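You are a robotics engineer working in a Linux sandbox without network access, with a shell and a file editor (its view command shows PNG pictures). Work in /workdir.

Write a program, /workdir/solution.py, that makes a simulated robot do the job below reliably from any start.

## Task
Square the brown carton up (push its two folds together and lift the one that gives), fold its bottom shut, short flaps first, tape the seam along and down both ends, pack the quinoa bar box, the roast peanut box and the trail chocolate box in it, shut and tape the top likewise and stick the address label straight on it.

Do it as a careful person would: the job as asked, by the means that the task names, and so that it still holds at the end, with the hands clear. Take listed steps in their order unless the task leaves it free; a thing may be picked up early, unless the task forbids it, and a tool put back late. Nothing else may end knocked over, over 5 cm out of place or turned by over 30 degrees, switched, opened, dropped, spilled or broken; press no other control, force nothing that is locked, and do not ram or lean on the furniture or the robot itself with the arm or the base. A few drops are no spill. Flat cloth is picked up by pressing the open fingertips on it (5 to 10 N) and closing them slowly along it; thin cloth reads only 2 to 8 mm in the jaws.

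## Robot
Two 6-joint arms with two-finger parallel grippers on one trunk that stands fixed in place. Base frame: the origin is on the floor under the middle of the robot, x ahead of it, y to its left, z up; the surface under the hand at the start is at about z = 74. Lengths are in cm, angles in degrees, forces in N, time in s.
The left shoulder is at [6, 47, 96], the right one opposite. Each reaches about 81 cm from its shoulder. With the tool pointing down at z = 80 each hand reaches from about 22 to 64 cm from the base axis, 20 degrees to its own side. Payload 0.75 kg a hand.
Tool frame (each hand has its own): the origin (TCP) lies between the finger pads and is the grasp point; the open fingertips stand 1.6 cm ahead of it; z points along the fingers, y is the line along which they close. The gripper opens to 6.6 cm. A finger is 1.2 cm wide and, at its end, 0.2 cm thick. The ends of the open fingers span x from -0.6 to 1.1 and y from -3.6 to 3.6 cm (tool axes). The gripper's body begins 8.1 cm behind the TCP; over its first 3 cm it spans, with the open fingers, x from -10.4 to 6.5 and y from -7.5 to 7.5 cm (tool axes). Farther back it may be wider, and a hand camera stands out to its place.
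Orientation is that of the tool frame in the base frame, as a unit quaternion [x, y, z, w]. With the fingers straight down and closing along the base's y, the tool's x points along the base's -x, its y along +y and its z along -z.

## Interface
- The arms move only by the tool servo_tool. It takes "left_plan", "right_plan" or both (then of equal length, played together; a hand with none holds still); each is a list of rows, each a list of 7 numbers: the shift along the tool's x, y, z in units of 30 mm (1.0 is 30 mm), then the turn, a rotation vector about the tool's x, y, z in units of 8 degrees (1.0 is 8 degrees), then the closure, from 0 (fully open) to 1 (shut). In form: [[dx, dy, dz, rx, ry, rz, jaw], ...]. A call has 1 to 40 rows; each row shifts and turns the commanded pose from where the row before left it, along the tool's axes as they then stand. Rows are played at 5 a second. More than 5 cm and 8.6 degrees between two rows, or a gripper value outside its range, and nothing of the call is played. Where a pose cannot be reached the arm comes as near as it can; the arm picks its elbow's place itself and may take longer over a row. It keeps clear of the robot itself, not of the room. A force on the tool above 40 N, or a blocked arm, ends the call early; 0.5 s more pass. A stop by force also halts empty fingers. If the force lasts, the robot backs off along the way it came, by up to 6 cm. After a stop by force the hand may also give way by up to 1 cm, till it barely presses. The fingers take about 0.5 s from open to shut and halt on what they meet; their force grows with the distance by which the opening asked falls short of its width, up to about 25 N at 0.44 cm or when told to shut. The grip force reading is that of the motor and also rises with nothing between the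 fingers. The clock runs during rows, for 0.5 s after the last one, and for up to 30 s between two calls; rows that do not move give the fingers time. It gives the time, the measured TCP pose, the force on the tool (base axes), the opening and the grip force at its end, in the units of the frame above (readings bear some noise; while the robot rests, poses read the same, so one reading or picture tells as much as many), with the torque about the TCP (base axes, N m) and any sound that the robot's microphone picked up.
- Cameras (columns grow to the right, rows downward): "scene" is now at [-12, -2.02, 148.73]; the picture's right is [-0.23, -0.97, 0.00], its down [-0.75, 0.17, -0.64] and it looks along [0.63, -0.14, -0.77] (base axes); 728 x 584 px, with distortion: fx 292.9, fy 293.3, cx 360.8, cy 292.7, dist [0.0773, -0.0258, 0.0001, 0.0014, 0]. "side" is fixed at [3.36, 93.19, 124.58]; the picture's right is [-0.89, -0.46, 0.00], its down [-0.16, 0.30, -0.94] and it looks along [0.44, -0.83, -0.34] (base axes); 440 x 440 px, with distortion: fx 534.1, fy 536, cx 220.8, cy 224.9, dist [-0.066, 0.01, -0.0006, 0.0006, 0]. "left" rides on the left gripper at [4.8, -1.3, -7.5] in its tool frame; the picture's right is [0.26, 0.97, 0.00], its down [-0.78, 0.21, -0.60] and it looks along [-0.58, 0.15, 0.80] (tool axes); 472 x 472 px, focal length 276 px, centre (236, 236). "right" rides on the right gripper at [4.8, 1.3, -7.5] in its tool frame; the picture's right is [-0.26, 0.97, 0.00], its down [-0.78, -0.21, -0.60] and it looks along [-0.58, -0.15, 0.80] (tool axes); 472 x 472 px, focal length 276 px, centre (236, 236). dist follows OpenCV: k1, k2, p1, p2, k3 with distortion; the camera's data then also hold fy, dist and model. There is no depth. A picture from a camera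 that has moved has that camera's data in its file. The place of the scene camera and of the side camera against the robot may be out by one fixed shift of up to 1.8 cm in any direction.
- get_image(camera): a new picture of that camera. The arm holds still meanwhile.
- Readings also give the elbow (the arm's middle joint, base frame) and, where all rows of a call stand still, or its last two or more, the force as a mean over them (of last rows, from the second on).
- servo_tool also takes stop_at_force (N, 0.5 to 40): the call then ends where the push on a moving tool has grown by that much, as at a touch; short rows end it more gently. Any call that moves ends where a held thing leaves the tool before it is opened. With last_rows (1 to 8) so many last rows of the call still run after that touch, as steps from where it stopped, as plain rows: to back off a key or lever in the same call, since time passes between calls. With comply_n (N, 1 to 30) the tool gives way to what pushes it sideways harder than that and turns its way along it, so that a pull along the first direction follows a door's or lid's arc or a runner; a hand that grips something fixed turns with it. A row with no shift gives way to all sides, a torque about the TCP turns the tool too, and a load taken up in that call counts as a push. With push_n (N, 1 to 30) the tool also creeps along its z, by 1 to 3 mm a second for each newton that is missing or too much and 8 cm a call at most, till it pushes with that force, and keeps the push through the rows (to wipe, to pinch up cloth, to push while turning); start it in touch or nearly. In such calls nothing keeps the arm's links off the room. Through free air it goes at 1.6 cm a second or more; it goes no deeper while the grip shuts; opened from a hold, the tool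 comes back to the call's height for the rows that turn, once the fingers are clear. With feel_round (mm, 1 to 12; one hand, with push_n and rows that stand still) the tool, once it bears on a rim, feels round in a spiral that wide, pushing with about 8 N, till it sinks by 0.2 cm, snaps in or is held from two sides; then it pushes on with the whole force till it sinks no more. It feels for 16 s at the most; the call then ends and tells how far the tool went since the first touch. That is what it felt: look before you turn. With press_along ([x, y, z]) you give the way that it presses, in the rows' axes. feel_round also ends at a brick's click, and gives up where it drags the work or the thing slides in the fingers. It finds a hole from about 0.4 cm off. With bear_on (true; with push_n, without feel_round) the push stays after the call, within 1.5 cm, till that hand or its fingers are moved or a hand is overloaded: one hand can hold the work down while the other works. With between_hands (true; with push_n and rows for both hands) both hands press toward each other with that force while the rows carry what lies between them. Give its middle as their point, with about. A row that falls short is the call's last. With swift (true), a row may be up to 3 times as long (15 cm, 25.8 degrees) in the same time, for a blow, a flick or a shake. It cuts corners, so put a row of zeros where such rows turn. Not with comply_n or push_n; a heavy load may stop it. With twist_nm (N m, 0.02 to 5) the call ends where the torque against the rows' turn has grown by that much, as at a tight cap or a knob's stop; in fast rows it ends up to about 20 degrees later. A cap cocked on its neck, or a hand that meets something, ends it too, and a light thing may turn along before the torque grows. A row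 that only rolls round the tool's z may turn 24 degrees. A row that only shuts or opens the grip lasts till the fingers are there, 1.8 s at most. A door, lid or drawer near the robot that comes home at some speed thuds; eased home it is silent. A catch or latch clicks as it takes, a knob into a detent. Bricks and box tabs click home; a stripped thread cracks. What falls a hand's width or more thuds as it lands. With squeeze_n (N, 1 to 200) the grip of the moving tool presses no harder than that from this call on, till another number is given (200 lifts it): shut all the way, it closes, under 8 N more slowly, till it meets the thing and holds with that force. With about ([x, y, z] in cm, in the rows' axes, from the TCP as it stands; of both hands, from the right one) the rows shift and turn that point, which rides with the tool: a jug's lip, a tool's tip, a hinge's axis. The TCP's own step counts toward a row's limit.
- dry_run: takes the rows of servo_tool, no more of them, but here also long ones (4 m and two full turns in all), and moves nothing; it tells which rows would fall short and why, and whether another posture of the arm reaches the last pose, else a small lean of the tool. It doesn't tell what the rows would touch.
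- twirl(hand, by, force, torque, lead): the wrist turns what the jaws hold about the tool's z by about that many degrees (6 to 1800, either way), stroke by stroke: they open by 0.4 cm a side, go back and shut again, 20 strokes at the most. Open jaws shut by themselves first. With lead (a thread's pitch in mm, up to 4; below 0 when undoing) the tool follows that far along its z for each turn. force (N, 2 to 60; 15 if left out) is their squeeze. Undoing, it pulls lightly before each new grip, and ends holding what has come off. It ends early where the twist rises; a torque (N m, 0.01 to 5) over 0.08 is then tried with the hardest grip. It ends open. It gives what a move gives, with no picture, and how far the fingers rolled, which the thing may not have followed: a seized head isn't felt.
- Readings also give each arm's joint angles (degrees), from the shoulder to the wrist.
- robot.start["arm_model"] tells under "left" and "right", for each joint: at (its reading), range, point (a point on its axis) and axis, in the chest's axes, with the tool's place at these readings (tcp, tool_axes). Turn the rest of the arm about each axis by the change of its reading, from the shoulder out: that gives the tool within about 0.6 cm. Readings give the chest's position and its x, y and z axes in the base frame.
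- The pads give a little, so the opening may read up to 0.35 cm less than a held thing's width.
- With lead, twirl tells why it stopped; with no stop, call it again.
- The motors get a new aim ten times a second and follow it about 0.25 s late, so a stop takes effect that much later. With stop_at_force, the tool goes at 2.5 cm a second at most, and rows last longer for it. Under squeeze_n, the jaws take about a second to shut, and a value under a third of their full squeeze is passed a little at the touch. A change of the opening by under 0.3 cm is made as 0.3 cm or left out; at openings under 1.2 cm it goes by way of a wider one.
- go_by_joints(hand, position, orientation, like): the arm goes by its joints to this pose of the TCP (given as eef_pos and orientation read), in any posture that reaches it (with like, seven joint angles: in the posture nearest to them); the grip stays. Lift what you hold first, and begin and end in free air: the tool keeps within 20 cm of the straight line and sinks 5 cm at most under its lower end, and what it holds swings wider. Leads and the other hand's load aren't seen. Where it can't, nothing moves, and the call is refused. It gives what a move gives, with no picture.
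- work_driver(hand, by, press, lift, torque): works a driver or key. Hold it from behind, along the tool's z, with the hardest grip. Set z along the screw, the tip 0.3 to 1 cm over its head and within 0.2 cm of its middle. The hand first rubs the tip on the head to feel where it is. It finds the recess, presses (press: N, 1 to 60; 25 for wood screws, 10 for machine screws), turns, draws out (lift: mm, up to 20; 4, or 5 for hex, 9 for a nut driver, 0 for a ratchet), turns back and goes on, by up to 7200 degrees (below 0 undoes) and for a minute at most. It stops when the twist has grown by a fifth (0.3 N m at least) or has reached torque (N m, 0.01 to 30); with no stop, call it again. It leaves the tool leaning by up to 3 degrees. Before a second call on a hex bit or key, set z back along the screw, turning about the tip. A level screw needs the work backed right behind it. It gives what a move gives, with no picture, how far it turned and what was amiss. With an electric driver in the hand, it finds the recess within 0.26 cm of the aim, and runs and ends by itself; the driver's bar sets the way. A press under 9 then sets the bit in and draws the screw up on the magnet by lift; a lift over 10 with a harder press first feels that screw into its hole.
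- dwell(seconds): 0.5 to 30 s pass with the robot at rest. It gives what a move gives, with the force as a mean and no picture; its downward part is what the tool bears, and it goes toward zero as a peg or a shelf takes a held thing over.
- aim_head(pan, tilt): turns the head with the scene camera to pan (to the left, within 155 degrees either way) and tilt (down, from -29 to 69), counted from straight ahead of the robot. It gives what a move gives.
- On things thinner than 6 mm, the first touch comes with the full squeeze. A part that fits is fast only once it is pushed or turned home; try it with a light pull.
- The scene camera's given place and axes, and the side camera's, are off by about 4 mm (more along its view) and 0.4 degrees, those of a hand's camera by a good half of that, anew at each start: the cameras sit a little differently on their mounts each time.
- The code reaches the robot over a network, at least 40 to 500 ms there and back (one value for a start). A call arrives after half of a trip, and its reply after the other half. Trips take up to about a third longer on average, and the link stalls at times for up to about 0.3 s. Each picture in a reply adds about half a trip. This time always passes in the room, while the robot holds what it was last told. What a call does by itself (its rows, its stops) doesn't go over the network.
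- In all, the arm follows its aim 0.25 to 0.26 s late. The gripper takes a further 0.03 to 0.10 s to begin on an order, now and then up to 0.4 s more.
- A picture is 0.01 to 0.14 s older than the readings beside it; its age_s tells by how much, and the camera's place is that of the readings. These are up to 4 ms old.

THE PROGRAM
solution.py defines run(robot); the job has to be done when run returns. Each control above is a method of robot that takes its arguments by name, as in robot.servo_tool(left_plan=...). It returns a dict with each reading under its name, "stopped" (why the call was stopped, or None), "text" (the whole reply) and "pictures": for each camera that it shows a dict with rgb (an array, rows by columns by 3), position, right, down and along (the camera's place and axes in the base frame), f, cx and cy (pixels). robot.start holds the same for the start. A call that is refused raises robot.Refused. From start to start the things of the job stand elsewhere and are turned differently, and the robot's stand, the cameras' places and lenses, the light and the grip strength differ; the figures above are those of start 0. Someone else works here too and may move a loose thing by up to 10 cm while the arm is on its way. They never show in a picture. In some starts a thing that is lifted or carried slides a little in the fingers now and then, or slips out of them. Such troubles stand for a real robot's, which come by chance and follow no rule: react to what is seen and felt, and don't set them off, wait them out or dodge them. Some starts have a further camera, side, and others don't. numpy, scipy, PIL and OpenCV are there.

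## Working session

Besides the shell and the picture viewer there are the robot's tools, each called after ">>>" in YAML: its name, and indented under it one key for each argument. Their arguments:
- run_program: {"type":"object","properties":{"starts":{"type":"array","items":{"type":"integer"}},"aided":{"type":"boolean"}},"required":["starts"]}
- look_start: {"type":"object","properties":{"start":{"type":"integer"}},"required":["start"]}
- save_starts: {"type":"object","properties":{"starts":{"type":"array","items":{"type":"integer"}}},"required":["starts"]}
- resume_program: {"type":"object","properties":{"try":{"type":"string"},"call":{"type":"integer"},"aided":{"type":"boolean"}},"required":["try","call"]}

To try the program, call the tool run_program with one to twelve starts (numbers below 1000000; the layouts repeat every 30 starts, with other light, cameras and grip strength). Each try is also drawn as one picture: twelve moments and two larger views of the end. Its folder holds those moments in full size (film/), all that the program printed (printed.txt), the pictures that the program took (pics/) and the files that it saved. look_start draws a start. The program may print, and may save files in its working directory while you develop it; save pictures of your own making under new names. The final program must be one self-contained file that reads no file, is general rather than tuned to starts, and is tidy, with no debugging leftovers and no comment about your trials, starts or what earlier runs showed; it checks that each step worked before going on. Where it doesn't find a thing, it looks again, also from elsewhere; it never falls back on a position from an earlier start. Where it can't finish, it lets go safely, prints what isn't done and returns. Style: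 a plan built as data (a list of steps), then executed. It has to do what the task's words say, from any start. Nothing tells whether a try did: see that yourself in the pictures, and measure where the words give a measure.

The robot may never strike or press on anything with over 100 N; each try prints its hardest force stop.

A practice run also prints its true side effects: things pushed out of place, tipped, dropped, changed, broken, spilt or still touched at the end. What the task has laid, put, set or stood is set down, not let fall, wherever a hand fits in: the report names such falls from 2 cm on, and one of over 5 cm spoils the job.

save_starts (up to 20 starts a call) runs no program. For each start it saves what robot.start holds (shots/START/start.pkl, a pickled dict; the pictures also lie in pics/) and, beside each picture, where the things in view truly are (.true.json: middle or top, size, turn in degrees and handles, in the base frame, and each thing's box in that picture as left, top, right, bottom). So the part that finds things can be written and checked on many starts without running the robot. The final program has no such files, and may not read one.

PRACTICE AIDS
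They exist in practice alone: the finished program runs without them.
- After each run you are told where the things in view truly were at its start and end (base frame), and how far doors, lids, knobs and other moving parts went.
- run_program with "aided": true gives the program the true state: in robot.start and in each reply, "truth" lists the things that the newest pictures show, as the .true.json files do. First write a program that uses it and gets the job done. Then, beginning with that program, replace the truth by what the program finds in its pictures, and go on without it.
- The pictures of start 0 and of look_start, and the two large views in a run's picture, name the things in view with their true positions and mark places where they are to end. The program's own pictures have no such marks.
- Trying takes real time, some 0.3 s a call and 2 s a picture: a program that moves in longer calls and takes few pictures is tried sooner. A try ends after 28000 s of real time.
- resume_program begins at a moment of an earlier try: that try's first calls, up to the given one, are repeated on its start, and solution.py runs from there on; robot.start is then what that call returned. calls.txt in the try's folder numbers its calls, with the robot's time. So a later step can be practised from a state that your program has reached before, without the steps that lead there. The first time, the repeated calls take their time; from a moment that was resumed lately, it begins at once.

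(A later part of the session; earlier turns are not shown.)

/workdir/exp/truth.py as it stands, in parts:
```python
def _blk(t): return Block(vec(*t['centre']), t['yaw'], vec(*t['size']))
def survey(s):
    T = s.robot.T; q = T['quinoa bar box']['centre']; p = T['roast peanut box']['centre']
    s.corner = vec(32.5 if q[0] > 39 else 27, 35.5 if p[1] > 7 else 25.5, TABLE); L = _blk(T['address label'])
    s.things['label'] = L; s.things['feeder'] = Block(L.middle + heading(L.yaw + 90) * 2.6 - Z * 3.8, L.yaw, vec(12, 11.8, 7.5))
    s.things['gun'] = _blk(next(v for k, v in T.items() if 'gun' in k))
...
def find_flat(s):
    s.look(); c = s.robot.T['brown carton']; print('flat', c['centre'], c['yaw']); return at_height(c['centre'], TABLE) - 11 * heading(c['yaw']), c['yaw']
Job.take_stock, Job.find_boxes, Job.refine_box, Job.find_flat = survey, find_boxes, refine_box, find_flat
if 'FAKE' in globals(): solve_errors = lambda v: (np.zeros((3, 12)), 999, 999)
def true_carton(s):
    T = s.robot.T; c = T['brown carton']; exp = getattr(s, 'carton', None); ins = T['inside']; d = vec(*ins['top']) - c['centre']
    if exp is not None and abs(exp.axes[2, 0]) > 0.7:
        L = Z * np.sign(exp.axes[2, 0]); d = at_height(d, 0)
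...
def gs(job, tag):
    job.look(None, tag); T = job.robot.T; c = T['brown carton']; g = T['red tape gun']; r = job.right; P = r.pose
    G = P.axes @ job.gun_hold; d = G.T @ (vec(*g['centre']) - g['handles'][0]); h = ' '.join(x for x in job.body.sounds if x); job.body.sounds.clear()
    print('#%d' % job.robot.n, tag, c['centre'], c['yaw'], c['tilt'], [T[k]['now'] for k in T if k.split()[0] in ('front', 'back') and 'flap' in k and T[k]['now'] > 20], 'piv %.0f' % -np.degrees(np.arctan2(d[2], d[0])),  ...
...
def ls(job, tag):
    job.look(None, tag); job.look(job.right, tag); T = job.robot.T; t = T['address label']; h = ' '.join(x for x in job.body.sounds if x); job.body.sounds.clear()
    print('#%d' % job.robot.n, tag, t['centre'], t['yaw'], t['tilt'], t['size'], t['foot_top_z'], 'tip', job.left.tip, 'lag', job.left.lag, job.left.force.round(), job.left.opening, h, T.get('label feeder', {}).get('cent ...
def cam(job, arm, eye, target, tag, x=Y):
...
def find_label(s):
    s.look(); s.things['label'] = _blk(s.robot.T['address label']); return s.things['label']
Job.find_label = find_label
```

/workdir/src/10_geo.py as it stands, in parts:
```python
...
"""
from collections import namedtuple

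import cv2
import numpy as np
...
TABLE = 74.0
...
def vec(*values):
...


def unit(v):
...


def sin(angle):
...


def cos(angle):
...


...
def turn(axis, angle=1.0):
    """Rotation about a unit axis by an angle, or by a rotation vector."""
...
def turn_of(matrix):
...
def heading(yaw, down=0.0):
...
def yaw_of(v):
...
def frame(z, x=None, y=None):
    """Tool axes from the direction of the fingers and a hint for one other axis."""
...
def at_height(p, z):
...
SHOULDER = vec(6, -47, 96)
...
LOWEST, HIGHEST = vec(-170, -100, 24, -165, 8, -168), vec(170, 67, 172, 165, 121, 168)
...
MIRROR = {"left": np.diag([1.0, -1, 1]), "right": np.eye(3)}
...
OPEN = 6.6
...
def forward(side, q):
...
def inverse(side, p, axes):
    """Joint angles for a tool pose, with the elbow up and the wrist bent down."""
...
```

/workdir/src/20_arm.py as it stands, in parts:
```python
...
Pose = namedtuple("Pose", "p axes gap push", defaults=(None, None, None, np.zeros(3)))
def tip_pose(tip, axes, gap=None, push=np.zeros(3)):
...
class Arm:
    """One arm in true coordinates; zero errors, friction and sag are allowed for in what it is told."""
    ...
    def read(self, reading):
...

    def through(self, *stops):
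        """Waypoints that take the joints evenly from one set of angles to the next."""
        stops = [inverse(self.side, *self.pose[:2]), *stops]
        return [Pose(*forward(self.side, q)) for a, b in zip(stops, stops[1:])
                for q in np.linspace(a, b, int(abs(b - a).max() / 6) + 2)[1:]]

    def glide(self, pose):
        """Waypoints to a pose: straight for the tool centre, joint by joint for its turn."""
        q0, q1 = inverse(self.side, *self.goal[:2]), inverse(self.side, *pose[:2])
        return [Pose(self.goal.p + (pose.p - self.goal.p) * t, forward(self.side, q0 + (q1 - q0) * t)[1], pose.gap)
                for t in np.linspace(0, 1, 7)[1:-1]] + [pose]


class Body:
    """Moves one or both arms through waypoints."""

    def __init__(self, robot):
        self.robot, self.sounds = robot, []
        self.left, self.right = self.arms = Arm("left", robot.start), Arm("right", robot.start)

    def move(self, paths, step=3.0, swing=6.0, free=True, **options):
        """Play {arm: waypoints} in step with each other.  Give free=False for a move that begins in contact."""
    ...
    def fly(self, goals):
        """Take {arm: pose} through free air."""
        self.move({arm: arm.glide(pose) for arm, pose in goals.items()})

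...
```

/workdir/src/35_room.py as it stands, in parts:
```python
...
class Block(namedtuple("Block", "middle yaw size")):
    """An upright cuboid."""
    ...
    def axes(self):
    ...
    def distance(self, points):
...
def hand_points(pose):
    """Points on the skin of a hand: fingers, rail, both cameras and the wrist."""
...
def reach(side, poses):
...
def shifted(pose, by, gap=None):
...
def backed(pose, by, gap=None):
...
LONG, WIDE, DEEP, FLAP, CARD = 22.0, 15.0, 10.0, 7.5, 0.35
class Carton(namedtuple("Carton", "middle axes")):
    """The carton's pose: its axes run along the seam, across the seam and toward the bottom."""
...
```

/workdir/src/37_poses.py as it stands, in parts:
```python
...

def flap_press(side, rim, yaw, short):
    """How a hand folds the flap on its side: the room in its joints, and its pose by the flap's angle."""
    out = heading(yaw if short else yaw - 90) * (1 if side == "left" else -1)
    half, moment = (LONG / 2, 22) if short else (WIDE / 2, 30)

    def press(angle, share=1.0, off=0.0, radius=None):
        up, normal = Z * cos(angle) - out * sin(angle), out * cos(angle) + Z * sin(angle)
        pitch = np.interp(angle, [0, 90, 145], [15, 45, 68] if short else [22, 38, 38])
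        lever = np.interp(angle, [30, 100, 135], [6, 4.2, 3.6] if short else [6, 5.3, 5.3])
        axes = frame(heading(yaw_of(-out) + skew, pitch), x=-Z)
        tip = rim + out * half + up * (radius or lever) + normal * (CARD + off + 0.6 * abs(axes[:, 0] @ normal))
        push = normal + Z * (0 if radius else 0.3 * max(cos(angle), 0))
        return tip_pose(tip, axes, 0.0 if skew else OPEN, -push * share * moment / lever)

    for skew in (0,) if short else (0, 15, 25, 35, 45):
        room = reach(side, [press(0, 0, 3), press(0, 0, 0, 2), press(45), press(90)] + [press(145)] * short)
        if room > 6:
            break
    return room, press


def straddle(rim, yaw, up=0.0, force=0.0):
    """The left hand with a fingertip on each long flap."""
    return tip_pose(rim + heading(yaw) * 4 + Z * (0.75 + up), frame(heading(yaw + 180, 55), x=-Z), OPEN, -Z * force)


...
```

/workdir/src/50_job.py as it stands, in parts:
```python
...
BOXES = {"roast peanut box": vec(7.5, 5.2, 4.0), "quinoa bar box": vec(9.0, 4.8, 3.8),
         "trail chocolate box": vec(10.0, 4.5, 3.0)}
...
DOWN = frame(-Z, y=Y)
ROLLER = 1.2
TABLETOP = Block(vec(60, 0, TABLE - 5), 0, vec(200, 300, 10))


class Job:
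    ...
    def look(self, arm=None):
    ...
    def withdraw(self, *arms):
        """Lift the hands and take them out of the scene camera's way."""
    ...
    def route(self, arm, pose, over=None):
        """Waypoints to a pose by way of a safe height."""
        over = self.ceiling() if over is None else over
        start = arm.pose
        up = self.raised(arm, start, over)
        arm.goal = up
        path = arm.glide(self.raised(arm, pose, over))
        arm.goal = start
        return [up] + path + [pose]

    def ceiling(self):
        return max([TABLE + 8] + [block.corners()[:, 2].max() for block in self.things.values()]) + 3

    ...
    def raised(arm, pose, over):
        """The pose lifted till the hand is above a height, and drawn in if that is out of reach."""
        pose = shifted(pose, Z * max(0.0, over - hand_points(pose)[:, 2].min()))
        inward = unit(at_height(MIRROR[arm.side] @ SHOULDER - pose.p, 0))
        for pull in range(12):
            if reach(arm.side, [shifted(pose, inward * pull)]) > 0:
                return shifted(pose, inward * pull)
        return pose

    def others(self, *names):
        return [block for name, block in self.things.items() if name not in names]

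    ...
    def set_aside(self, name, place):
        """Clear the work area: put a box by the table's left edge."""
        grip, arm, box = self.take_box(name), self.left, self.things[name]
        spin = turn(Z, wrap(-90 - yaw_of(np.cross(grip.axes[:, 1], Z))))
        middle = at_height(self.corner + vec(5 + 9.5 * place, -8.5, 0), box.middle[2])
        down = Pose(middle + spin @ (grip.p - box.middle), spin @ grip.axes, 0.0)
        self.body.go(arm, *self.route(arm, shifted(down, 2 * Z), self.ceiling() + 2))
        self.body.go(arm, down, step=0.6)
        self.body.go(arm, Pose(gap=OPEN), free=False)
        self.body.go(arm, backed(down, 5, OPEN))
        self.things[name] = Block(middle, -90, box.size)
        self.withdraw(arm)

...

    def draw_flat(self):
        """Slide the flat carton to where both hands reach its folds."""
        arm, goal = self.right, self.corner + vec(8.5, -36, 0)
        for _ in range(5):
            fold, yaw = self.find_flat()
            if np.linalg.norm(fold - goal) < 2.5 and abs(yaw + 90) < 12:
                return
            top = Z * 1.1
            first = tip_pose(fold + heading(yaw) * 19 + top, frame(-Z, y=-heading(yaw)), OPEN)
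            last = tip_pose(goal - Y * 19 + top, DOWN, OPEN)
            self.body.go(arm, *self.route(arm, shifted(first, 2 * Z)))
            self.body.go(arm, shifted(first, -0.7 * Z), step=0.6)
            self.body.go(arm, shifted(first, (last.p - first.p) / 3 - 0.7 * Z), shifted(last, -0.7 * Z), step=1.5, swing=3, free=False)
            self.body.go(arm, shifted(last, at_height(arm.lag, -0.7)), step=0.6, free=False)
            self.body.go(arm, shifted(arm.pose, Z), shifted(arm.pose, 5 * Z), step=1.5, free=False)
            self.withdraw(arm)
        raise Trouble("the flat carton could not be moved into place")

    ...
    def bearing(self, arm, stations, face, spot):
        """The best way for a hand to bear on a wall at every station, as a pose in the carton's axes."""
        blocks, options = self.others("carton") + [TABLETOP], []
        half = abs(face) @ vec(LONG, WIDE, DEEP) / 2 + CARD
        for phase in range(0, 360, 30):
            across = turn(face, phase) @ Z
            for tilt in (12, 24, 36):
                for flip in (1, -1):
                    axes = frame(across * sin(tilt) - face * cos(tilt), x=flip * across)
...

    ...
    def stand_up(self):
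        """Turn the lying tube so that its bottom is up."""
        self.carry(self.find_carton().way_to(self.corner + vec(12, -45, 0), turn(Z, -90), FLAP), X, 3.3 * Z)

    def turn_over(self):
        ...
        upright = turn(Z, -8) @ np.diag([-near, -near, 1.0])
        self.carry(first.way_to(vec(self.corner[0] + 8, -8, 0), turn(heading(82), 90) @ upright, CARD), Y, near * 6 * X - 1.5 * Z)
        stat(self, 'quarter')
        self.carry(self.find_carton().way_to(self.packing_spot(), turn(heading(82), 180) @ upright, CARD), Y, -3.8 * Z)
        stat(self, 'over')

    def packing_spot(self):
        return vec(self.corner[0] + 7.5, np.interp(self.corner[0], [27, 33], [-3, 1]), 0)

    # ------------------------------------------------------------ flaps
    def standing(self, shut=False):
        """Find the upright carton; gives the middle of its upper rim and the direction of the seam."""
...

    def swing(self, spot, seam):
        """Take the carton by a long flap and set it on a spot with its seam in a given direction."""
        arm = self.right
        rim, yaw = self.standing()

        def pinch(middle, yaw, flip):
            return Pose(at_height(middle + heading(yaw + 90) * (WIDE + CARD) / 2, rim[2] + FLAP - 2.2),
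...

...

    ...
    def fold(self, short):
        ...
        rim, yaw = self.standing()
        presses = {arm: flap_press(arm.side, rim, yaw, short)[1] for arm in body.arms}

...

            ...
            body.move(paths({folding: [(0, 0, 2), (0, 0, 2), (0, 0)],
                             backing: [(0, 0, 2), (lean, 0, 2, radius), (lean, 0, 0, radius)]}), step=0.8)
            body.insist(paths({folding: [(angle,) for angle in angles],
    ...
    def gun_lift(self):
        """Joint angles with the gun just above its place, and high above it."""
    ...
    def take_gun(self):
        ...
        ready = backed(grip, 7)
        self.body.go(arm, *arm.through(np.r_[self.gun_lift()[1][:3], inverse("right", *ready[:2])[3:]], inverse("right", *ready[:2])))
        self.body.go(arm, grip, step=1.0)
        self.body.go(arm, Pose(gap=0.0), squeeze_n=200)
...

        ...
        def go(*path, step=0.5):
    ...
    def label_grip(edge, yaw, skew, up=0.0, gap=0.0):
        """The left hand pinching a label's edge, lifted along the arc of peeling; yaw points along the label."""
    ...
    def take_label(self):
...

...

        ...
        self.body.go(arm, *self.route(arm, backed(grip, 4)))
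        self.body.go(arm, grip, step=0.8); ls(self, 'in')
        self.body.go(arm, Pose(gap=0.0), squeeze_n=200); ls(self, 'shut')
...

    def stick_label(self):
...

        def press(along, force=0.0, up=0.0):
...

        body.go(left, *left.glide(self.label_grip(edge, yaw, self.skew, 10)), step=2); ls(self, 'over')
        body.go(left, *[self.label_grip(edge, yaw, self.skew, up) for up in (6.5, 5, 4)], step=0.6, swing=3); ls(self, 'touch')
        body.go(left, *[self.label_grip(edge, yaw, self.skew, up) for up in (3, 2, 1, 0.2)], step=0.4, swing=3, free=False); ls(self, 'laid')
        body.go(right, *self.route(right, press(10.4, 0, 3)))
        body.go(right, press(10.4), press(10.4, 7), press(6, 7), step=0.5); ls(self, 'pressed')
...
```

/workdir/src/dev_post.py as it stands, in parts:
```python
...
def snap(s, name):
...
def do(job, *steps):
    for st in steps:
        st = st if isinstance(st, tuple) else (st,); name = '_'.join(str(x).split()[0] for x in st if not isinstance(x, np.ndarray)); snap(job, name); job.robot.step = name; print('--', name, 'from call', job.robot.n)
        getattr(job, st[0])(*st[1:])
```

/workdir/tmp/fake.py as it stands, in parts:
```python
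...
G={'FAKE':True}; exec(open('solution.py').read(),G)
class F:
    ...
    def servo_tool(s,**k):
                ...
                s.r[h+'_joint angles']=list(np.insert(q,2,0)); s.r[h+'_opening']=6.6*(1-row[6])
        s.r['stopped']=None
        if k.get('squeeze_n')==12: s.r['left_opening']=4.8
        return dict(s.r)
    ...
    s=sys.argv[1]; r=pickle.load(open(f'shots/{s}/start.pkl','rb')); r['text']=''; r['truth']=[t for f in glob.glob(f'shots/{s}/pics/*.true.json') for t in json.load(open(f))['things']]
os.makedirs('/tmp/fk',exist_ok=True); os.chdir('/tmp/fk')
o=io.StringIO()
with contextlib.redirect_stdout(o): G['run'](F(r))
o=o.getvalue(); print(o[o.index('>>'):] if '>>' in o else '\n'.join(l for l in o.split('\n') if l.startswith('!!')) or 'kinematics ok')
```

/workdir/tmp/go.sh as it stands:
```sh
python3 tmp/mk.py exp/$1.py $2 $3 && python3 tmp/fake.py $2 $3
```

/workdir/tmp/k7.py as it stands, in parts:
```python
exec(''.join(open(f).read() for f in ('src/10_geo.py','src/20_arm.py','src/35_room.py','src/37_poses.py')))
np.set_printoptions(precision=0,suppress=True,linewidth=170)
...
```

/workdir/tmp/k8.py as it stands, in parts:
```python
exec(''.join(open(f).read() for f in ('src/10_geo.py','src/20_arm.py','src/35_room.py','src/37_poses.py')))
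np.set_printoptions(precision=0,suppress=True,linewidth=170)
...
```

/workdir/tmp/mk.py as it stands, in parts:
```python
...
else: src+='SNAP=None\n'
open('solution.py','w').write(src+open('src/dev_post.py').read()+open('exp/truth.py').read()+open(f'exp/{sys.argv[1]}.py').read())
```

View /workdir/tmp/a.png

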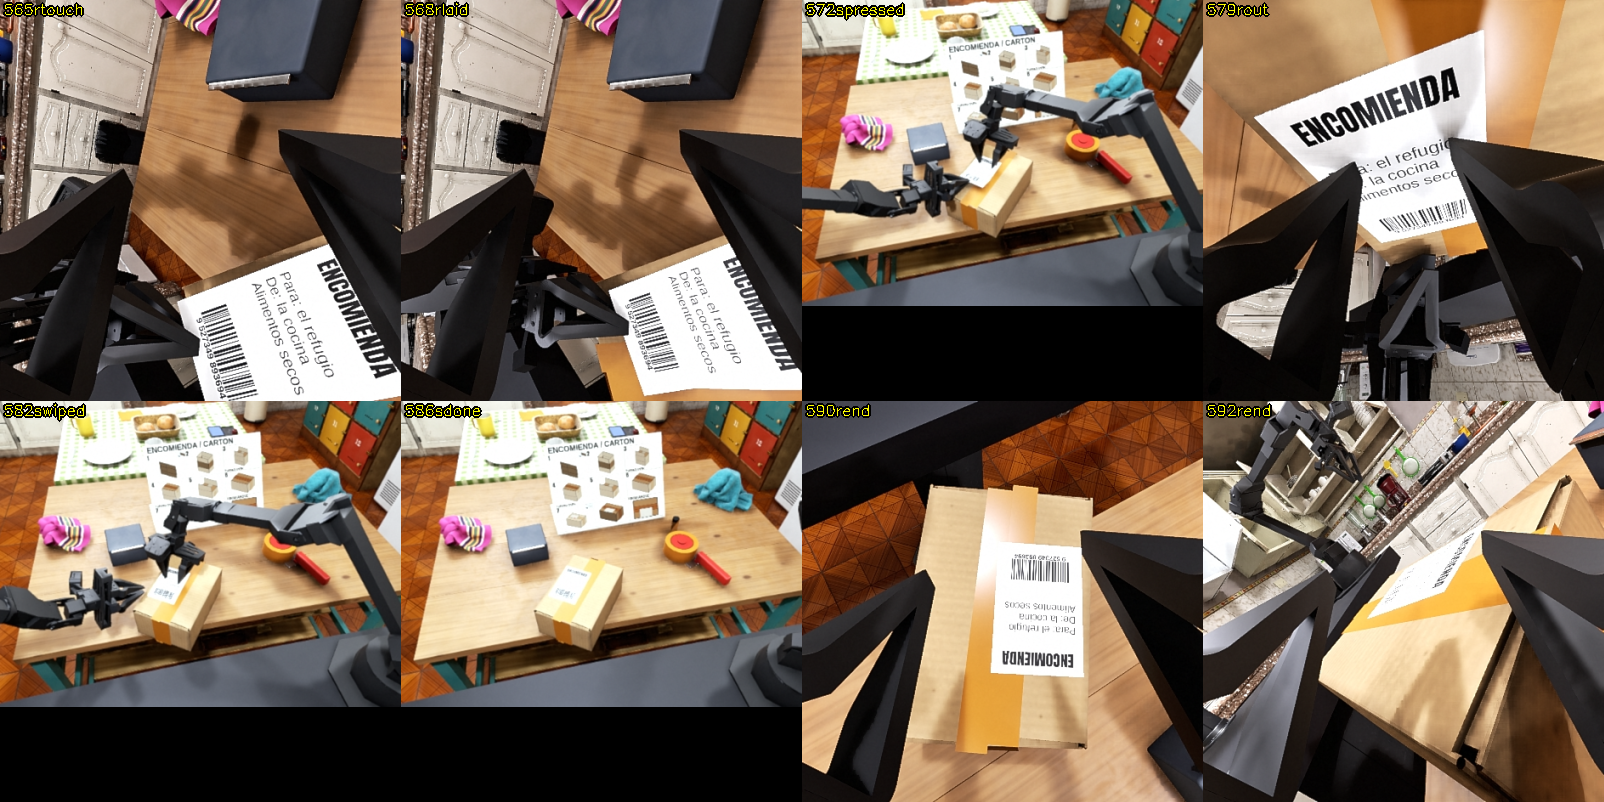

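```bash
cd /workdir && python3 - <<'E'
s=open('src/50_job.py').read()
a=s.index("        body.go(right, *self.route(right, press(10.4, 0, 3)))"); 
s=s[:a]+'''        def dabs(*places):
            return [press(along, force, up) for along in places for force, up in ((0, 0.7), (0, 0), (8, 0), (8, 0), (0, 0))]

        body.go(right, *self.route(right, press(10.6, 0, 3)))
        body.go(right, *dabs(10.6, 9.2, 7.8, 6.4)[:-1], step=0.6); ls(self, 'pressed')
        loose = self.label_grip(edge, yaw, self.skew, 0.5, 1.2)
        body.go(left, loose, Pose(), free=False)
        body.go(left, shifted(loose, -3 * heading(yaw)), step=0.4, free=False)
        body.go(left, shifted(backed(loose, 5), 2 * Z - 3 * heading(yaw)), free=False); ls(self, 'out')
        body.go(right, press(6.4), press(6.4, 0, 0.7), *dabs(5, 3.6, 2.2, 0.8), press(0.8, 0, 3), step=0.6, free=False)
        self.withdraw(); ls(self, 'done')
'''
s=s.replace("body.go(left, *left.glide(self.label_grip(edge, yaw, self.skew, 10)), step=2); ls(self, 'over')","body.go(left, *left.glide(self.label_grip(edge, yaw, self.skew, 10)), step=2); ls(self, 'over')").replace("step=0.6, swing=3); ls(self, 'touch')","step=0.6, swing=3)").replace("step=0.8); ls(self, 'in')","step=0.8)")
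s=s.replace("    def swing(self, spot, seam):\n","    def swing(self, spot, seam):\n").replace('''        arm = self.right
        rim, yaw = self.standing()

        def pinch(middle, yaw, flip):''','''        arm, spot = self.right, self.spot(spot)
        rim, yaw = self.standing()

        def pinch(middle, yaw, flip):''')
s=s.replace('''    def packing_spot(self):
        return vec(self.corner[0] + 7.5, np.interp(self.corner[0], [27, 33], [-3, 1]), 0)
''','''    def spot(self, work):
        """Where the carton stands for a kind of work, by the table's front edge."""
        ahead, (near, far) = SPOTS[work]
        return vec(self.corner[0] + ahead, np.interp(self.corner[0], [27, 32.5], [near, far]), 0)
''').replace("self.packing_spot()",'self.spot("packing")').replace("self.corner + vec(12, -45, 0), turn(Z, -90)",'self.spot("standing"), turn(Z, -90)').replace("vec(self.corner[0] + 8, -8, 0)",'self.spot("rolling")')
s=s.replace("ROLLER = 1.2\n",'''ROLLER = 1.2
SPOTS = {"standing": (11.5, (-14, -10)), "rolling": (8, (-9, -8)), "packing": (7.5, (-3, 1)), "folding": (8.5, (-11, -8)),
         "taping": (9.5, (-14.5, -12))}
''')
s=s.replace('''        self.body.go(arm, *arm.through(np.r_[self.gun_lift()[1][:3], inverse("right", *ready[:2])[3:]], inverse("right", *ready[:2])))
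''','''        self.body.go(arm, *arm.through(np.r_[self.gun_lift()[1][:3], inverse("right", *ready[:2])[3:]])); self.look(arm, 'high')
        self.body.go(arm, *arm.through(inverse("right", *ready[:2]))); self.look(arm, 'ready')
''')
open('src/50_job.py','w').write(s)
s=open('exp/truth.py').read()
s=s.replace("    job.look(None, tag); job.look(job.right, tag); T","    job.look(None, tag); T")
s=s.replace("    s.look(); s.things['label'] = _blk(s.robot.T['address label']); return","    s.look(); c = s.things['label'].middle; cam(s, s.left, c + vec(-11, 9, 17), c, 'label'); s.things['label'] = _blk(s.robot.T['address label']); return")
s+='''def far_look(job):
    rim, yaw = job.standing(True); t = heading(yaw)
    job.body.go(job.right, *job.route(job.right, Pose(rim - t * 19 + Z * 4, frame(heading(yaw, 75), x=-t), OPEN))); job.look(job.right, 'far'); job.withdraw()
Job.far_look = far_look
def mark(job): job.taped = 1
Job.mark = mark
STEPS = ['calibrate', 'take_stock', *[('set_aside', n, k) for k, n in enumerate(BOXES)], 'draw_flat', 'square_up', 'stand_up',
    ('fold', True), ('swing', 'taping', 136), ('fold', False), 'take_gun', ('tape', 4.2), 'put_gun', 'far_look', 'mark', 'turn_over',
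    ('bend', (0, -18, -10), (0, -72, -41)), ('pack', 'quinoa bar box', 2.9, 0.7), ('pack', 'roast peanut box', -2.8, 0.7), ('pack', 'trail chocolate box', 0, 4.5),
    ('bend', (-10, -10, -10), (-41, 22, -3)), ('swing', 'folding', 110), ('fold', True), ('swing', 'taping', 136), ('fold', False),
    'take_gun', ('tape', 3.0), 'put_gun', 'far_look', 'take_label', 'stick_label']
'''
s=s.replace("""    s.look(); c = s.robot.T['brown carton']; print('flat', c['centre'], c['yaw']); return""","""    s.look(); c = s.robot.T['brown carton']
    if 'FAKE' in globals():
        s.nf = getattr(s, 'nf', 0) + 1
        if s.nf > 1: c = s.robot.T['brown carton'] = dict(c, centre=list(at_height(s.corner + vec(8.5, -47, 0), 74.2)), yaw=-94)
        s.carton = Carton(vec(*c['centre']) + Z * 7.67, np.column_stack([heading(c['yaw']), Z, np.cross(heading(c['yaw']), Z)]))
    print('flat', c['centre'], c['yaw']); return""")
s=s.replace("s.corner = vec(32.5 if q[0] > 39 else 27,","s.corner = vec(32.5 if q[0] > 38 else 27,")
open('exp/truth.py','w').write(s)
s=open('src/dev_post.py').read()
s=s.replace("snap(job, name); job.robot.step = name;","name += '+' * (name in job.robot.snaps or 'taped' in job.__dict__); snap(job, name); job.robot.step = name;")
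open('src/dev_post.py','w').write(s)
s=open('tmp/fake.py').read()
s=s.replace("        s.r['stopped']=None\n","        s.r['stopped']=None\n").replace("o=o.getvalue(); print(","o=o.getvalue(); print([l for l in o.split('\\n') if l.startswith('--')][-1],")
open('tmp/fake.py','w').write(s)
E
echo 'def dev(job):
    do(job, *STEPS)' > exp/all.py; python3 tmp/mk.py all; for s in 0 1 2 3 4 5 6 7 8 9 10 11; do echo -n "$s: "; python3 tmp/fake.py $s 2>&1 | cut -c1-260 | head -3; done
```

```text
0: -- take_stock from call 28 >> #28 StopIteration() [('survey', 1058)]  L tip[ 30.   44.  102.4] lag[ 0.  0. -0.] F[1. 1. 1.] R tip[ 30.  -62.  102.4] lag[0. 0. 0.] F[ 0. -0.  0.]
end at call 28

1: -- set_aside_quinoa_1 from call 39 >> #75 Trouble('the quinoa bar box could not be picked up') [('set_aside', 618), ('take_box', 600)]  L tip[ 30.   44.  102.4] lag[-0.  0. -0.] F[-1. -0.  0.] R tip[ 30.  -62.  102.4] lag[-0.  0.  0.] F[0. 0. 0.]
end at call 75

2: -- take_stock from call 28 >> #28 StopIteration() [('survey', 1058)]  L tip[ 30.   44.  102.4] lag[ 0.  0. -0.] F[1. 0. 0.] R tip[ 30.  -62.  102.4] lag[0. 0. 0.] F[-0. -1. -1.]
end at call 28

3: -- set_aside_trail_2 from call 50 >> #86 Trouble('the trail chocolate box could not be picked up') [('set_aside', 618), ('take_box', 600)]  L tip[ 29.9  44.  102.3] lag[ 0.1 -0.   0.1] F[-0. -0.  1.] R tip[ 30.  -62.  102.4] lag[0. 0. 0.] F[ 0.  0. -0.]
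end at call 86

4: -- take_stock from call 28 >> #28 StopIteration() [('survey', 1058)]  L tip[ 30.   44.  102.4] lag[ 0.  0. -0.] F[0. 0. 0.] R tip[ 30.  -62.  102.4] lag[0. 0. 0.] F[ 0. -0.  0.]
end at call 28

5: -- set_aside_quinoa_1 from call 39 >> #75 Trouble('the quinoa bar box could not be picked up') [('set_aside', 618), ('take_box', 600)]  L tip[ 30.   44.  102.4] lag[-0.  0. -0.] F[ 0.  1. -0.] R tip[ 30.  -62.  102.4] lag[-0.  0.  0.] F[-0.  0. -0.]
end at call 75

6: -- take_stock from call 28 >> #28 StopIteration() [('survey', 1058)]  L tip[ 30.   44.  102.4] lag[ 0.  0. -0.] F[-1.  0.  1.] R tip[ 30.  -62.  102.4] lag[0. 0. 0.] F[ 0. -0.  1.]
end at call 28

7: -- take_stock from call 28 >> #28 StopIteration() [('survey', 1058)]  L tip[ 30.   44.  102.4] lag[ 0.  0. -0.] F[ 1.  0. -0.] R tip[ 30.  -62.  102.4] lag[0. 0. 0.] F[-0. -1.  0.]
end at call 28

8: -- take_stock from call 28 >> #28 StopIteration() [('survey', 1058)]  L tip[ 30.   44.  102.4] lag[ 0.  0. -0.] F[-0. -0. -0.] R tip[ 30.  -62.  102.4] lag[0. 0. 0.] F[-1. -0.  0.]
end at call 28

9: -- set_aside_quinoa_1 from call 39 >> #75 Trouble('the quinoa bar box could not be picked up') [('set_aside', 618), ('take_box', 600)]  L tip[ 30.   44.  102.4] lag[-0.  0. -0.] F[-0. -0. -0.] R tip[ 30.  -62.  102.4] lag[-0.  0.  0.] F[ 0.  0. -0.]
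end at call 75

10: -- take_stock from call 28 >> #28 StopIteration() [('survey', 1058)]  L tip[ 30.   44.  102.4] lag[ 0.  0. -0.] F[ 0.  0. -0.] R tip[ 30.  -62.  102.4] lag[0. 0. 0.] F[0. 1. 0.]
end at call 28

11: -- set_aside_trail_2 from call 50 >> #86 Trouble('the trail chocolate box could not be picked up') [('set_aside', 618), ('take_box', 600)]  L tip[ 29.9  44.  102.3] lag[ 0.1 -0.   0.1] F[0. 1. 1.] R tip[ 30.  -62.  102.4] lag[0. 0. 0.] F[ 0. -0. -0.]
end at call 86
```

```bash
cd /workdir && cat >> exp/truth.py <<'E'
if 'FAKE' in globals():
    _slide = Job.slide_box
    def slide(s, name, goal): _slide(s, name, goal); s.things[name] = s.things[name]._replace(middle=goal)
    Job.slide_box = slide
    _row = Arm.row; WARN = {}
    def row(a, pose):
        pts = hand_points(pose); J = JOB[0]
        for k, b in [('table', TABLETOP), ('platform', Block(vec(8.3, 0, 78.5), 0, vec(20, 120, 10)))] + [(k, J.things[k]) for k in ('feeder',) if k in J.things] + ([('board', Block(J.corner + vec(52, -62, 15), 0, vec(20, 46, 30)))] if hasattr(J, 'corner') else []):
            d = b.distance(pts).min()
            if d < (0.1 if k == 'table' else 1.0) and d < WARN.get((J.robot.step, a.side, k), 9): WARN[J.robot.step, a.side, k] = round(float(d), 1)
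        return _row(a, pose)
    Arm.row = row; JOB = []; _init = Job.__init__
    def init(s, r): _init(s, r); JOB.append(s)
    Job.__init__ = init
E
python3 - <<'E'
s=open('tmp/fake.py').read()
s=s.replace("os.makedirs(","if not G['SNAP'] and not any('gun' in t['name'] for t in r['truth']): r['truth'].append(dict(name='red tape gun',centre=[57,-66,76.9],yaw=0,size=[30.7,12.5,5.8],handles=[[48,-68,76.9]]))\nos.makedirs(")
s+="print('   ',G.get('WARN'))\n"
open('tmp/fake.py','w').write(s)
E
python3 tmp/mk.py all; for s in 0 1 2 3 4 5 6 7 8 9 10 11; do echo -n "$s: "; python3 tmp/fake.py $s 2>&1 | cut -c1-260 | grep -v "^end\|^$" | head -4; done
```

```text
0: -- turn_over+ from call 248 >> #258 Trouble('the right arm cannot reach that far') [('turn_over', 765), ('carry', 754), ('withdraw', 503), ('move', 234)]  L tip[35.1  2.2 91.4] lag[0. 0. 0.] F[1. 1. 1.] R tip[ 32.  -19.8  91.4] lag[0. 0. 0.] F[ 0. -0.  0.]
    {('square_up', 'left', 'table'): -0.0, ('turn_over+', 'right', 'platform'): -3.2}
1: -- square_up from call 81 >> #90 Trouble('the left arm cannot reach that far') [('square_up', 701), ('go', 255), ('move', 234)]  L tip[ 41.  -10.9  74.8] lag[ 0.8  0.6 -0.3] F[-1. -0.  0.] R tip[ 39.5 -34.   88.7] lag[ 0.5 -0.4  0.6] F[0. 0. 0.]
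    {('square_up', 'left', 'table'): -0.0}
2: -- stick_label+ from call 506 kinematics ok
    {('square_up', 'left', 'table'): -0.0}
3: -- take_label+ from call 494 >> #498 Trouble('the left arm cannot reach that far') [('take_label', 966), ('go', 255), ('move', 234)]  L tip[57.2 10.7 90.1] lag[0. 0. 0.] F[-0. -0.  1.] R tip[ 30.  -62.  102.4] lag[ 0. -0. -0.] F[ 0.  0. -0.]
    {('square_up', 'left', 'table'): -0.0}
4: -- stick_label+ from call 506 kinematics ok
    {('square_up', 'left', 'table'): -0.0, ('take_label+', 'left', 'feeder'): 1.0}
5: -- turn_over+ from call 254 >> #264 Trouble('the right arm cannot reach that far') [('turn_over', 765), ('carry', 754), ('withdraw', 503), ('move', 234)]  L tip[35.1  2.2 91.4] lag[0. 0. 0.] F[ 0.  1. -0.] R tip[ 32.  -19.8  91.4] lag[0. 0. 0.] F[-0.  0. -0.]
    {('square_up', 'left', 'table'): -0.0, ('turn_over+', 'right', 'platform'): -3.2}
6: -- draw_flat from call 73 >> #74 KeyError('brown carton') [('draw_flat', 654), ('find_flat', 1068)]  L tip[ 30.   44.  102.4] lag[ 0.  0. -0.] F[-1.  0.  1.] R tip[ 30.  -62.  102.3] lag[ 0.  -0.   0.1] F[ 0. -0.  1.]
    {}
7: -- stick_label+ from call 506 kinematics ok
    {('square_up', 'left', 'table'): -0.0}
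8: -- draw_flat from call 61 >> #62 KeyError('brown carton') [('draw_flat', 654), ('find_flat', 1068)]  L tip[ 30.   44.  102.4] lag[-0.  0.  0.] F[-0. -0. -0.] R tip[ 30.  -62.  102.4] lag[0. 0. 0.] F[-1. -0.  0.]
    {}
9: -- draw_flat from call 73 >> #74 KeyError('brown carton') [('draw_flat', 654), ('find_flat', 1068)]  L tip[ 30.   44.  102.4] lag[ 0.  0. -0.] F[-0. -0. -0.] R tip[ 30.  -62.  102.4] lag[-0.  0.  0.] F[ 0.  0. -0.]
    {}
10: -- stick_label+ from call 506 kinematics ok
    {('square_up', 'left', 'table'): -0.0}
11: -- draw_flat from call 67 >> #68 KeyError('brown carton') [('draw_flat', 654), ('find_flat', 1068)]  L tip[ 30.   44.  102.4] lag[-0.  0.  0.] F[0. 1. 1.] R tip[ 30.  -62.  102.4] lag[0. 0. 0.] F[ 0. -0. -0.]
    {}
```

```bash
cd /workdir && python3 - <<'E'
s=open('src/20_arm.py').read()
a=s.index("    def through(self"); b=s.index("class Body:")
s=s[:a]+'''    def through(self, *stops):
        """Waypoints that take the joints evenly from one set of angles to the next."""
        stops = [inverse(self.side, *self.pose[:2]), *stops]
        return [Pose(*forward(self.side, q)) for a, b in zip(stops, stops[1:])
                for q in np.linspace(a, b, int(abs(b - a).max() / 6) + 2)[1:]]

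    def leg(self, start, end):
        """Waypoints between two poses: on a straight line if the joints can follow it, else joint by joint."""
        q0, q1 = inverse(self.side, *start[:2]), inverse(self.side, *end[:2])
        count = int(max(abs(q1 - q0).max() / 12, np.linalg.norm(end.p - start.p) / 6)) + 2
        shares, spin = np.linspace(0, 1, count + 1), turn_of(start.axes.T @ end.axes)
        curved = [Pose(*forward(self.side, q0 + (q1 - q0) * t), end.gap) for t in shares]
        straight = [Pose(start.p + (end.p - start.p) * t, start.axes @ turn(spin, t) if np.linalg.norm(spin) < 20 else pose.axes, end.gap)
                    for t, pose in zip(shares, curved)]
        joints = np.array([inverse(self.side, *pose[:2]) for pose in straight])
        fits = reach(self.side, straight) > min(reach(self.side, [start, end]) - 1, 0) and abs(np.diff(joints, axis=0)).max() < 30
        return (straight if fits else curved)[1:-1] + [end]


'''+s[b:]
s=s.replace("self.move({arm: arm.glide(pose) for arm, pose in goals.items()})","self.move({arm: arm.leg(arm.pose, pose) for arm, pose in goals.items()})")
open('src/20_arm.py','w').write(s)
s=open('src/50_job.py').read()
a=s.index("        start = arm.pose\n        up = self.raised"); b=s.index("    def ceiling(self)")
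s=s[:a]+'''        stops = [arm.pose, self.raised(arm, arm.pose, over), self.raised(arm, pose, over), pose]
        return [point for a, b in zip(stops, stops[1:]) for point in arm.leg(a, b)]

'''+s[b:]
a=s.index('        """The pose lifted till the hand is above'); b=s.index("    def others(self")
s=s[:a]+'''        """The pose lifted till the hand is above a height; drawn in or tipped down if that is out of reach."""
        inward = unit(at_height(MIRROR[arm.side] @ SHOULDER - pose.p, 0))
        pivot = unit(np.cross(Z, pose.axes[:, 2]) + 1e-6)
        for tilt, pull in sorted(np.ndindex(5, 13), key=lambda change: 4 * change[0] + change[1]):
            high = Pose(pose.p + inward * pull, turn(pivot, 10 * tilt) @ pose.axes, pose.gap)
            high = shifted(high, Z * max(0.0, over - hand_points(high)[:, 2].min()))
            if reach(arm.side, [high]) > min(reach(arm.side, [pose]) - 1, 0):
                return high
        return pose

'''+s[b:]
s=s.replace("*left.glide(self.label_grip(edge, yaw, self.skew, 10))","*left.leg(left.pose, self.label_grip(edge, yaw, self.skew, 10))")
s=s.replace("TABLETOP = Block(vec(60, 0, TABLE - 5), 0, vec(200, 300, 10))\n","TABLETOP = Block(vec(60, 0, TABLE - 5), 0, vec(200, 300, 10))\nTRUNK = Block(vec(8.3, 0, 78.5), 0, vec(20, 120, 10))\n")
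s=s.replace('self.others("carton") + [TABLETOP], []','self.others("carton") + [TABLETOP, TRUNK], []')
s=s.replace("arm, goal = self.right, self.corner + vec(8.5, -36, 0)","arm, goal = self.right, self.flat_spot()").replace("vec(5 + 9.5 * place, -8.5, 0)","vec(5 + 9.5 * place, -7.5, 0)")
s=s.replace("    def draw_flat(self):","""    def flat_spot(self):
        return vec(self.corner[0] + 8, min(self.corner[1] - 30.5, -0.5), TABLE)

    def draw_flat(self):""")
open('src/50_job.py','w').write(s)
s=open('exp/truth.py').read()
s=s.replace("s.corner + vec(8.5, -47, 0), 74.2)), yaw=-94","s.flat_spot() - 11 * Y - X * 0.7, 74.2)), yaw=-94")
open('exp/truth.py','w').write(s)
s=open('tmp/fake.py').read()
s=s.replace("os.makedirs(","if not G['SNAP'] and not any('brown carton'==t['name'] for t in r['truth']): r['truth']+=[dict(name='brown carton',centre=[48,-26,74.2],yaw=-88,tilt=0)]\nos.makedirs(")
open('tmp/fake.py','w').write(s)
E
cat > tmp/fall.sh <<'E'
for s in ${@:-0 1 2 3 4 5 6 7 8 9 10 11}; do echo $s; done | xargs -P2 -I{} sh -c 'echo "{}: $(python3 tmp/fake.py {} 2>&1 | cut -c1-260 | grep -v "^end\|^$" | head -5)"' | sed "s/('square_up', 'left', 'table'): -0.0//"
E
python3 tmp/mk.py all; sh tmp/fall.sh
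```

```text
0: -- fold_True+ from call 356 >> #358 Trouble('the left arm cannot reach that far') [('fold', 855), ('move', 240)]  L tip[30.5  2.6 90.3] lag[0. 0. 0.] F[1. 1. 1.] R tip[ 40.5 -24.6  90.4] lag[0. 0. 0.] F[ 0. -0.  0.]
    {, ('turn_over+', 'right', 'platform'): 0.3}
1: -- stick_label+ from call 522 kinematics ok
    {, ('take_label+', 'left', 'feeder'): 0.9}
2: -- stick_label+ from call 507 kinematics ok
    {}
3: -- stick_label+ from call 506 kinematics ok
    {, ('take_label+', 'left', 'feeder'): 0.9}
4: -- stick_label+ from call 508 kinematics ok
    {, ('take_label+', 'left', 'feeder'): 1.0}
5: -- fold_True+ from call 363 >> #365 Trouble('the left arm cannot reach that far') [('fold', 855), ('move', 240)]  L tip[30.5  2.6 90.3] lag[0. 0. 0.] F[ 0.  1. -0.] R tip[ 40.5 -24.6  90.4] lag[0. 0. 0.] F[-0.  0. -0.]
    {, ('turn_over+', 'right', 'platform'): 0.3}
6: -- fold_True+ from call 362 >> #364 Trouble('the left arm cannot reach that far') [('fold', 855), ('move', 240)]  L tip[30.5  2.6 90.3] lag[0. 0. 0.] F[-1.  0.  1.] R tip[ 40.5 -24.6  90.4] lag[0. 0. 0.] F[ 0. -0.  1.]
    {, ('turn_over+', 'right', 'platform'): 0.3}
7: -- stick_label+ from call 508 kinematics ok
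    {}
8: -- stick_label+ from call 501 kinematics ok
    {}
9: -- fold_True+ from call 361 >> #363 Trouble('the left arm cannot reach that far') [('fold', 855), ('move', 240)]  L tip[30.5  2.6 90.3] lag[0. 0. 0.] F[-0. -0. -0.] R tip[ 40.5 -24.6  90.4] lag[0. 0. 0.] F[ 0.  0. -0.]
    {, ('turn_over+', 'right', 'platform'): 0.3}
10: -- stick_label+ from call 507 kinematics ok
    {}
11: -- stick_label+ from call 507 kinematics ok
    {}
```

```bash
cd /workdir && cat > tmp/k11.py <<'E'
import glob,json
exec(''.join(open(f).read() for f in sorted(glob.glob('/workdir/src/[0-5]*.py'))))
def room(rim,yaw,short):
    out=[]
    for side in('left','right'):
        p=flap_press(side,rim,yaw,short)[1]
        out.append(reach(side,[p(0,0,3),p(0,0,0,3),p(0,0,0,-0.8)]+[p(a) for a in range(0,146 if short else 91,15)]))
    return out
seams=range(80,131,5); print(' '*22,*['%7d'%s for s in seams])
for z,spots in ((91.7,[(38.5,-14),(38.5,-10),(44,-10),(44,-6),(42,-10)]),(84.2,[(35.5,-11),(35.5,-6),(37,-14),(41,-8),(41,-4)])):
    for x,y in spots: print('%-22s'%str((x,y,z)),*['%3d/%3d'%tuple(room(vec(x,y,z),s,True)) for s in seams])
seams=range(125,151,5); print(' '*22,*['%7d'%s for s in seams])
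for z in (91.7,84.2):
    for x,y in [(36.5,-14.5),(36.5,-12),(42,-12),(42,-14),(43,-10)]: print('%-22s'%str((x,y,z)),*['%3d/%3d'%tuple(room(vec(x,y,z),s,False)) for s in seams])
E
python3 tmp/k11.py
```

```text
                            80      85      90      95     100     105     110     115     120     125     130
(38.5, -14, 91.7)       17/ 15  21/ 18  23/ 21  23/ 24  17/ 26  10/ 27   2/ 22  -6/ 18  -9/ 14   0/  9   8/  4
(38.5, -10, 91.7)       26/ 15  29/ 18  29/ 22  23/ 25  17/ 28  10/ 30   3/ 26  -4/ 22 -14/ 17  -3/ 12   4/  7
(44, -10, 91.7)         15/ 21  19/ 25  22/ 28  25/ 31  24/ 31  17/ 27  11/ 23   3/ 18  -5/ 12 -11/  6   0/-12
(44, -6, 91.7)          23/ 22  26/ 26  29/ 29  29/ 33  24/ 30  18/ 26  11/ 22   4/ 17  -3/ 11 -13/  3  -5/-12
(42, -10, 91.7)         20/ 19  23/ 22  26/ 26  28/ 29  22/ 32  15/ 29   8/ 24   0/ 20  -8/ 14  -7/  9   1/  2
(35.5, -11, 84.2)       21/ -4  20/  0  14/  4   9/  9   3/ 13  -1/ 16  -5/ 20 -10/ 21  -9/ 18  -4/ 14   0/ 11
(35.5, -6, 84.2)        21/ -3  16/  1  11/  5   6/ 10   1/ 14  -2/ 19  -6/ 22  -9/ 20 -12/ 17  -8/ 13  -5/  8
(37, -14, 84.2)         16/ -2  19/  2  19/  6  13/ 10   7/ 14   1/ 18  -4/ 21 -10/ 20  -8/ 17  -3/ 13   2/  9
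(41, -8, 84.2)          17/  4  21/  9  21/ 13  15/ 18   9/ 22   4/ 21   0/ 17  -5/ 13  -9/  9  -9/  4  -5/ -2
(41, -4, 84.2)          20/  5  23/ 10  18/ 15  13/ 19   8/ 23   3/ 20  -1/ 16  -5/ 12  -9/  7 -13/  2  -8/ -6
                           125     130     135     140     145     150
(36.5, -14.5, 91.7)      6/  5  13/  7  11/  3  16/  8  12/ 13  17/  6
(36.5, -12, 91.7)       11/  7   9/  5  15/  0  12/  7  18/ 12   9/  4
(42, -12, 91.7)          8/  6  14/ 12  12/  8   9/ 13  14/ 18  10/ 11
(42, -14, 91.7)        -12/  7  11/  3   7/  9  13/ 14   9/  6  14/ 12
(43, -10, 91.7)          9/  5  15/ 12  13/  7  10/ 14  16/ 19  13/ 10
(36.5, -14.5, 84.2)      7/ -3   5/  0   3/  3   8/  1   6/  4  11/  2
(36.5, -12, 84.2)        4/ -2   9/  0   7/  4   5/  1  10/  5  14/  3
(42, -12, 84.2)          0/  5   6/  2   4/  6   9/  3   7/  1   5/  5
(42, -14, 84.2)         -3/  4   3/  2   8/  6   6/  3  11/  1   9/  5
(43, -10, 84.2)          1/  7   7/  4   5/  1   3/  5   8/  3   6/  7
```

```bash
cd /workdir && python3 - <<'E'
s=open('src/37_poses.py').read()
a=s.index("def flap_press"); b=s.index("def straddle")
s=s[:a]+'''def flap_press(side, rim, yaw, short):
    """How a hand folds the flap on its side: gives its pose as a function of the flap's angle."""
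    out = heading(yaw if short else yaw - 90) * (1 if side == "left" else -1)
    half, moment = (LONG / 2, 22) if short else (WIDE / 2, 30)

    def press(skew, angle, share=1.0, off=0.0, radius=None):
        up, normal = Z * cos(angle) - out * sin(angle), out * cos(angle) + Z * sin(angle)
        pitch = np.interp(angle, [0, 90, 145], [15, 45, 68] if short else [22, 38, 38])
        lever = np.interp(angle, [30, 100, 135], [6, 4.2, 3.6] if short else [6, 5.3, 5.3])
        axes = frame(heading(yaw_of(-out) + skew, pitch), x=-Z)
        tip = rim + out * half + up * (radius or lever) + normal * (CARD + off + 0.6 * abs(axes[:, 0] @ normal))
        push = normal + Z * (0 if radius else 0.3 * max(cos(angle), 0))
        return tip_pose(tip, axes, 0.0 if skew else OPEN, -push * share * moment / lever)

    def room(skew):
        stages = [(0, 0, 3), (0, 0, 0, 3), (45,), (90,)] + [(145,)] * short
        return min(reach(side, [press(skew, *stage) for stage in stages]), 7) - abs(skew) / 15

    return partial(press, max((0,) if short else range(0, 50, 5), key=room))


'''+s[b:]
open('src/37_poses.py','w').write(s)
s=open('src/10_geo.py').read().replace("from collections import namedtuple\n","from collections import namedtuple\nfrom functools import partial\n"); open('src/10_geo.py','w').write(s)
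s=open('src/50_job.py').read().replace("flap_press(arm.side, rim, yaw, short)[1]","flap_press(arm.side, rim, yaw, short)").replace('"folding": (8.5, (-11, -8))','"folding": (9.5, (-13, -8))'); open('src/50_job.py','w').write(s)
s=open('exp/truth.py').read().replace("('swing', 'folding', 110)","('swing', 'folding', 93)"); open('exp/truth.py','w').write(s)
E
cat > tmp/k11.py <<'E'
import glob,json
exec(''.join(open(f).read() for f in sorted(glob.glob('/workdir/src/[0-5]*.py'))))
def room(rim,yaw,short):
    out=[]
    for side in('left','right'):
        p=flap_press(side,rim,yaw,short)
        Q=np.array([inverse(side,*P[:2]) for P in [p(0,0,3),p(0,0,0,3)]+[p(a) for a in range(0,146 if short else 91,15)]]); M=np.minimum(Q-LOWEST,HIGHEST-Q).min(0)
        out.append('%3d(s%2d q%d)'%(M.min(),p.args[0],M.argmin()))
    return ''.join(out)
seams=range(132,145,4)
for z in (91.7,84.2):
    for x,y in [(36.5,-14.5),(38,-14.5),(39,-16),(42,-12),(43,-13)]: print('%-20s'%str((x,y,z)),*[room(vec(x,y,z),s,False)+' |' for s in seams])
E
python3 tmp/k11.py; cat tmp/k7.py | head -30
```

```text
(36.5, -14.5, 91.7)   12(s30 q1) 11(s20 q4) |  12(s25 q1) 10(s15 q4) |  12(s20 q1)  9(s10 q4) |  11(s15 q1)  8(s 5 q4) |
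(38, -14.5, 91.7)      8(s30 q1)  6(s15 q4) |   8(s25 q1) 11(s15 q4) |   7(s20 q2) 10(s10 q4) |  12(s20 q1)  9(s 5 q4) |
(39, -16, 91.7)       11(s40 q1)  9(s15 q4) |  11(s35 q1)  8(s10 q4) |  10(s30 q1)  7(s 5 q4) |  10(s25 q1)  6(s 0 q4) |
(42, -12, 91.7)       10(s35 q1)  7(s15 q4) |   9(s30 q1) 11(s15 q4) |   9(s25 q1) 11(s10 q4) |   8(s20 q1) 10(s 5 q4) |
(43, -13, 91.7)        9(s40 q1)  9(s15 q4) |   9(s35 q1)  8(s10 q4) |   8(s30 q1)  7(s 5 q4) |   8(s25 q1) 12(s 5 q4) |
(36.5, -14.5, 84.2)    8(s30 q1)  7(s40 q5) |   7(s25 q1)  7(s35 q5) |   7(s20 q1)  7(s30 q5) |   7(s15 q1)  7(s25 q5) |
(38, -14.5, 84.2)      8(s35 q1)  6(s35 q5) |   8(s30 q1)  9(s35 q5) |   8(s25 q1)  9(s30 q5) |   8(s20 q1)  9(s25 q5) |
(39, -16, 84.2)        6(s40 q1)  7(s35 q5) |   9(s40 q1)  7(s30 q5) |   9(s35 q1)  7(s25 q5) |   9(s30 q1)  7(s20 q5) |
(42, -12, 84.2)        9(s40 q1)  8(s30 q5) |   9(s35 q1)  8(s25 q5) |   9(s30 q1)  8(s20 q5) |   9(s25 q1)  8(s15 q5) |
(43, -13, 84.2)        9(s45 q1) 10(s30 q5) |   8(s40 q1)  9(s25 q5) |   8(s35 q1)  9(s20 q5) |   8(s30 q1)  9(s15 q5) |
exec(''.join(open(f).read() for f in ('src/10_geo.py','src/20_arm.py','src/35_room.py','src/37_poses.py')))
np.set_printoptions(precision=0,suppress=True,linewidth=170)
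def gun(roller,t,g,al=42):
    u=-Z*cos(g)-t*sin(g); w=np.cross(Z,t); v=np.cross(w,u)
    return Pose(roller-18.45*u+3.25*v-.7*w,frame(u*cos(al)-w*sin(al),y=-v),0)
def path(c,t,l0,l1,l2):
    return [(c-t*14.5+Z*2,l0),(c-t*14.5-Z*5.5,l0),(c-t*12.55,l0),(c-t*11+Z*1.2,(l0+l1)/2),(c-t*6+Z*1.2,l1),(c+Z*1.2,l1),(c+t*5+Z*1.2,l1),(c+t*11+Z*1.2,(2*l1+l2)/3),(c+t*12.2+Z*.8,(l1+2*l2)/3),(c+t*12.55,l2),(c+t*12.55-Z*5.5,l2),(c+t*12.55-Z*5.5,35)]
for cx,cy in ((42,-9),(42,-12),(42,-15),(36.5,-12),(36.5,-15),(36.5,-18)):
  for top in (91.6,84.4):
    out=[]
    for psi in (132,138,144):
        t=heading(psi); c=vec(cx,cy,top); ok=[]
        for l0 in (-75,-60,-45,-30,-15,0):
            Q=np.array([inverse('right',*gun(p,t,l)[:2]) for p,l in path(c+.4*Z,t,l0,0,62)])
            m=min((Q-LOWEST).min(),(HIGHEST-Q).min())
            if m>1 and abs(np.diff(Q,axis=0)).max()<100: ok.append(l0)
        f=[flap_press(s,c,psi,sh)[0] for sh in (False,) for s in ('left','right')]
        out.append(f'{psi}:{(ok[0],ok[-1]) if ok else "--"}'+str(np.array(f+[reach('left',[straddle(c,psi,5),straddle(c,psi)]),reach('left',[steady(c,psi,4)])])))
    print(cx,cy,top,*out)
```

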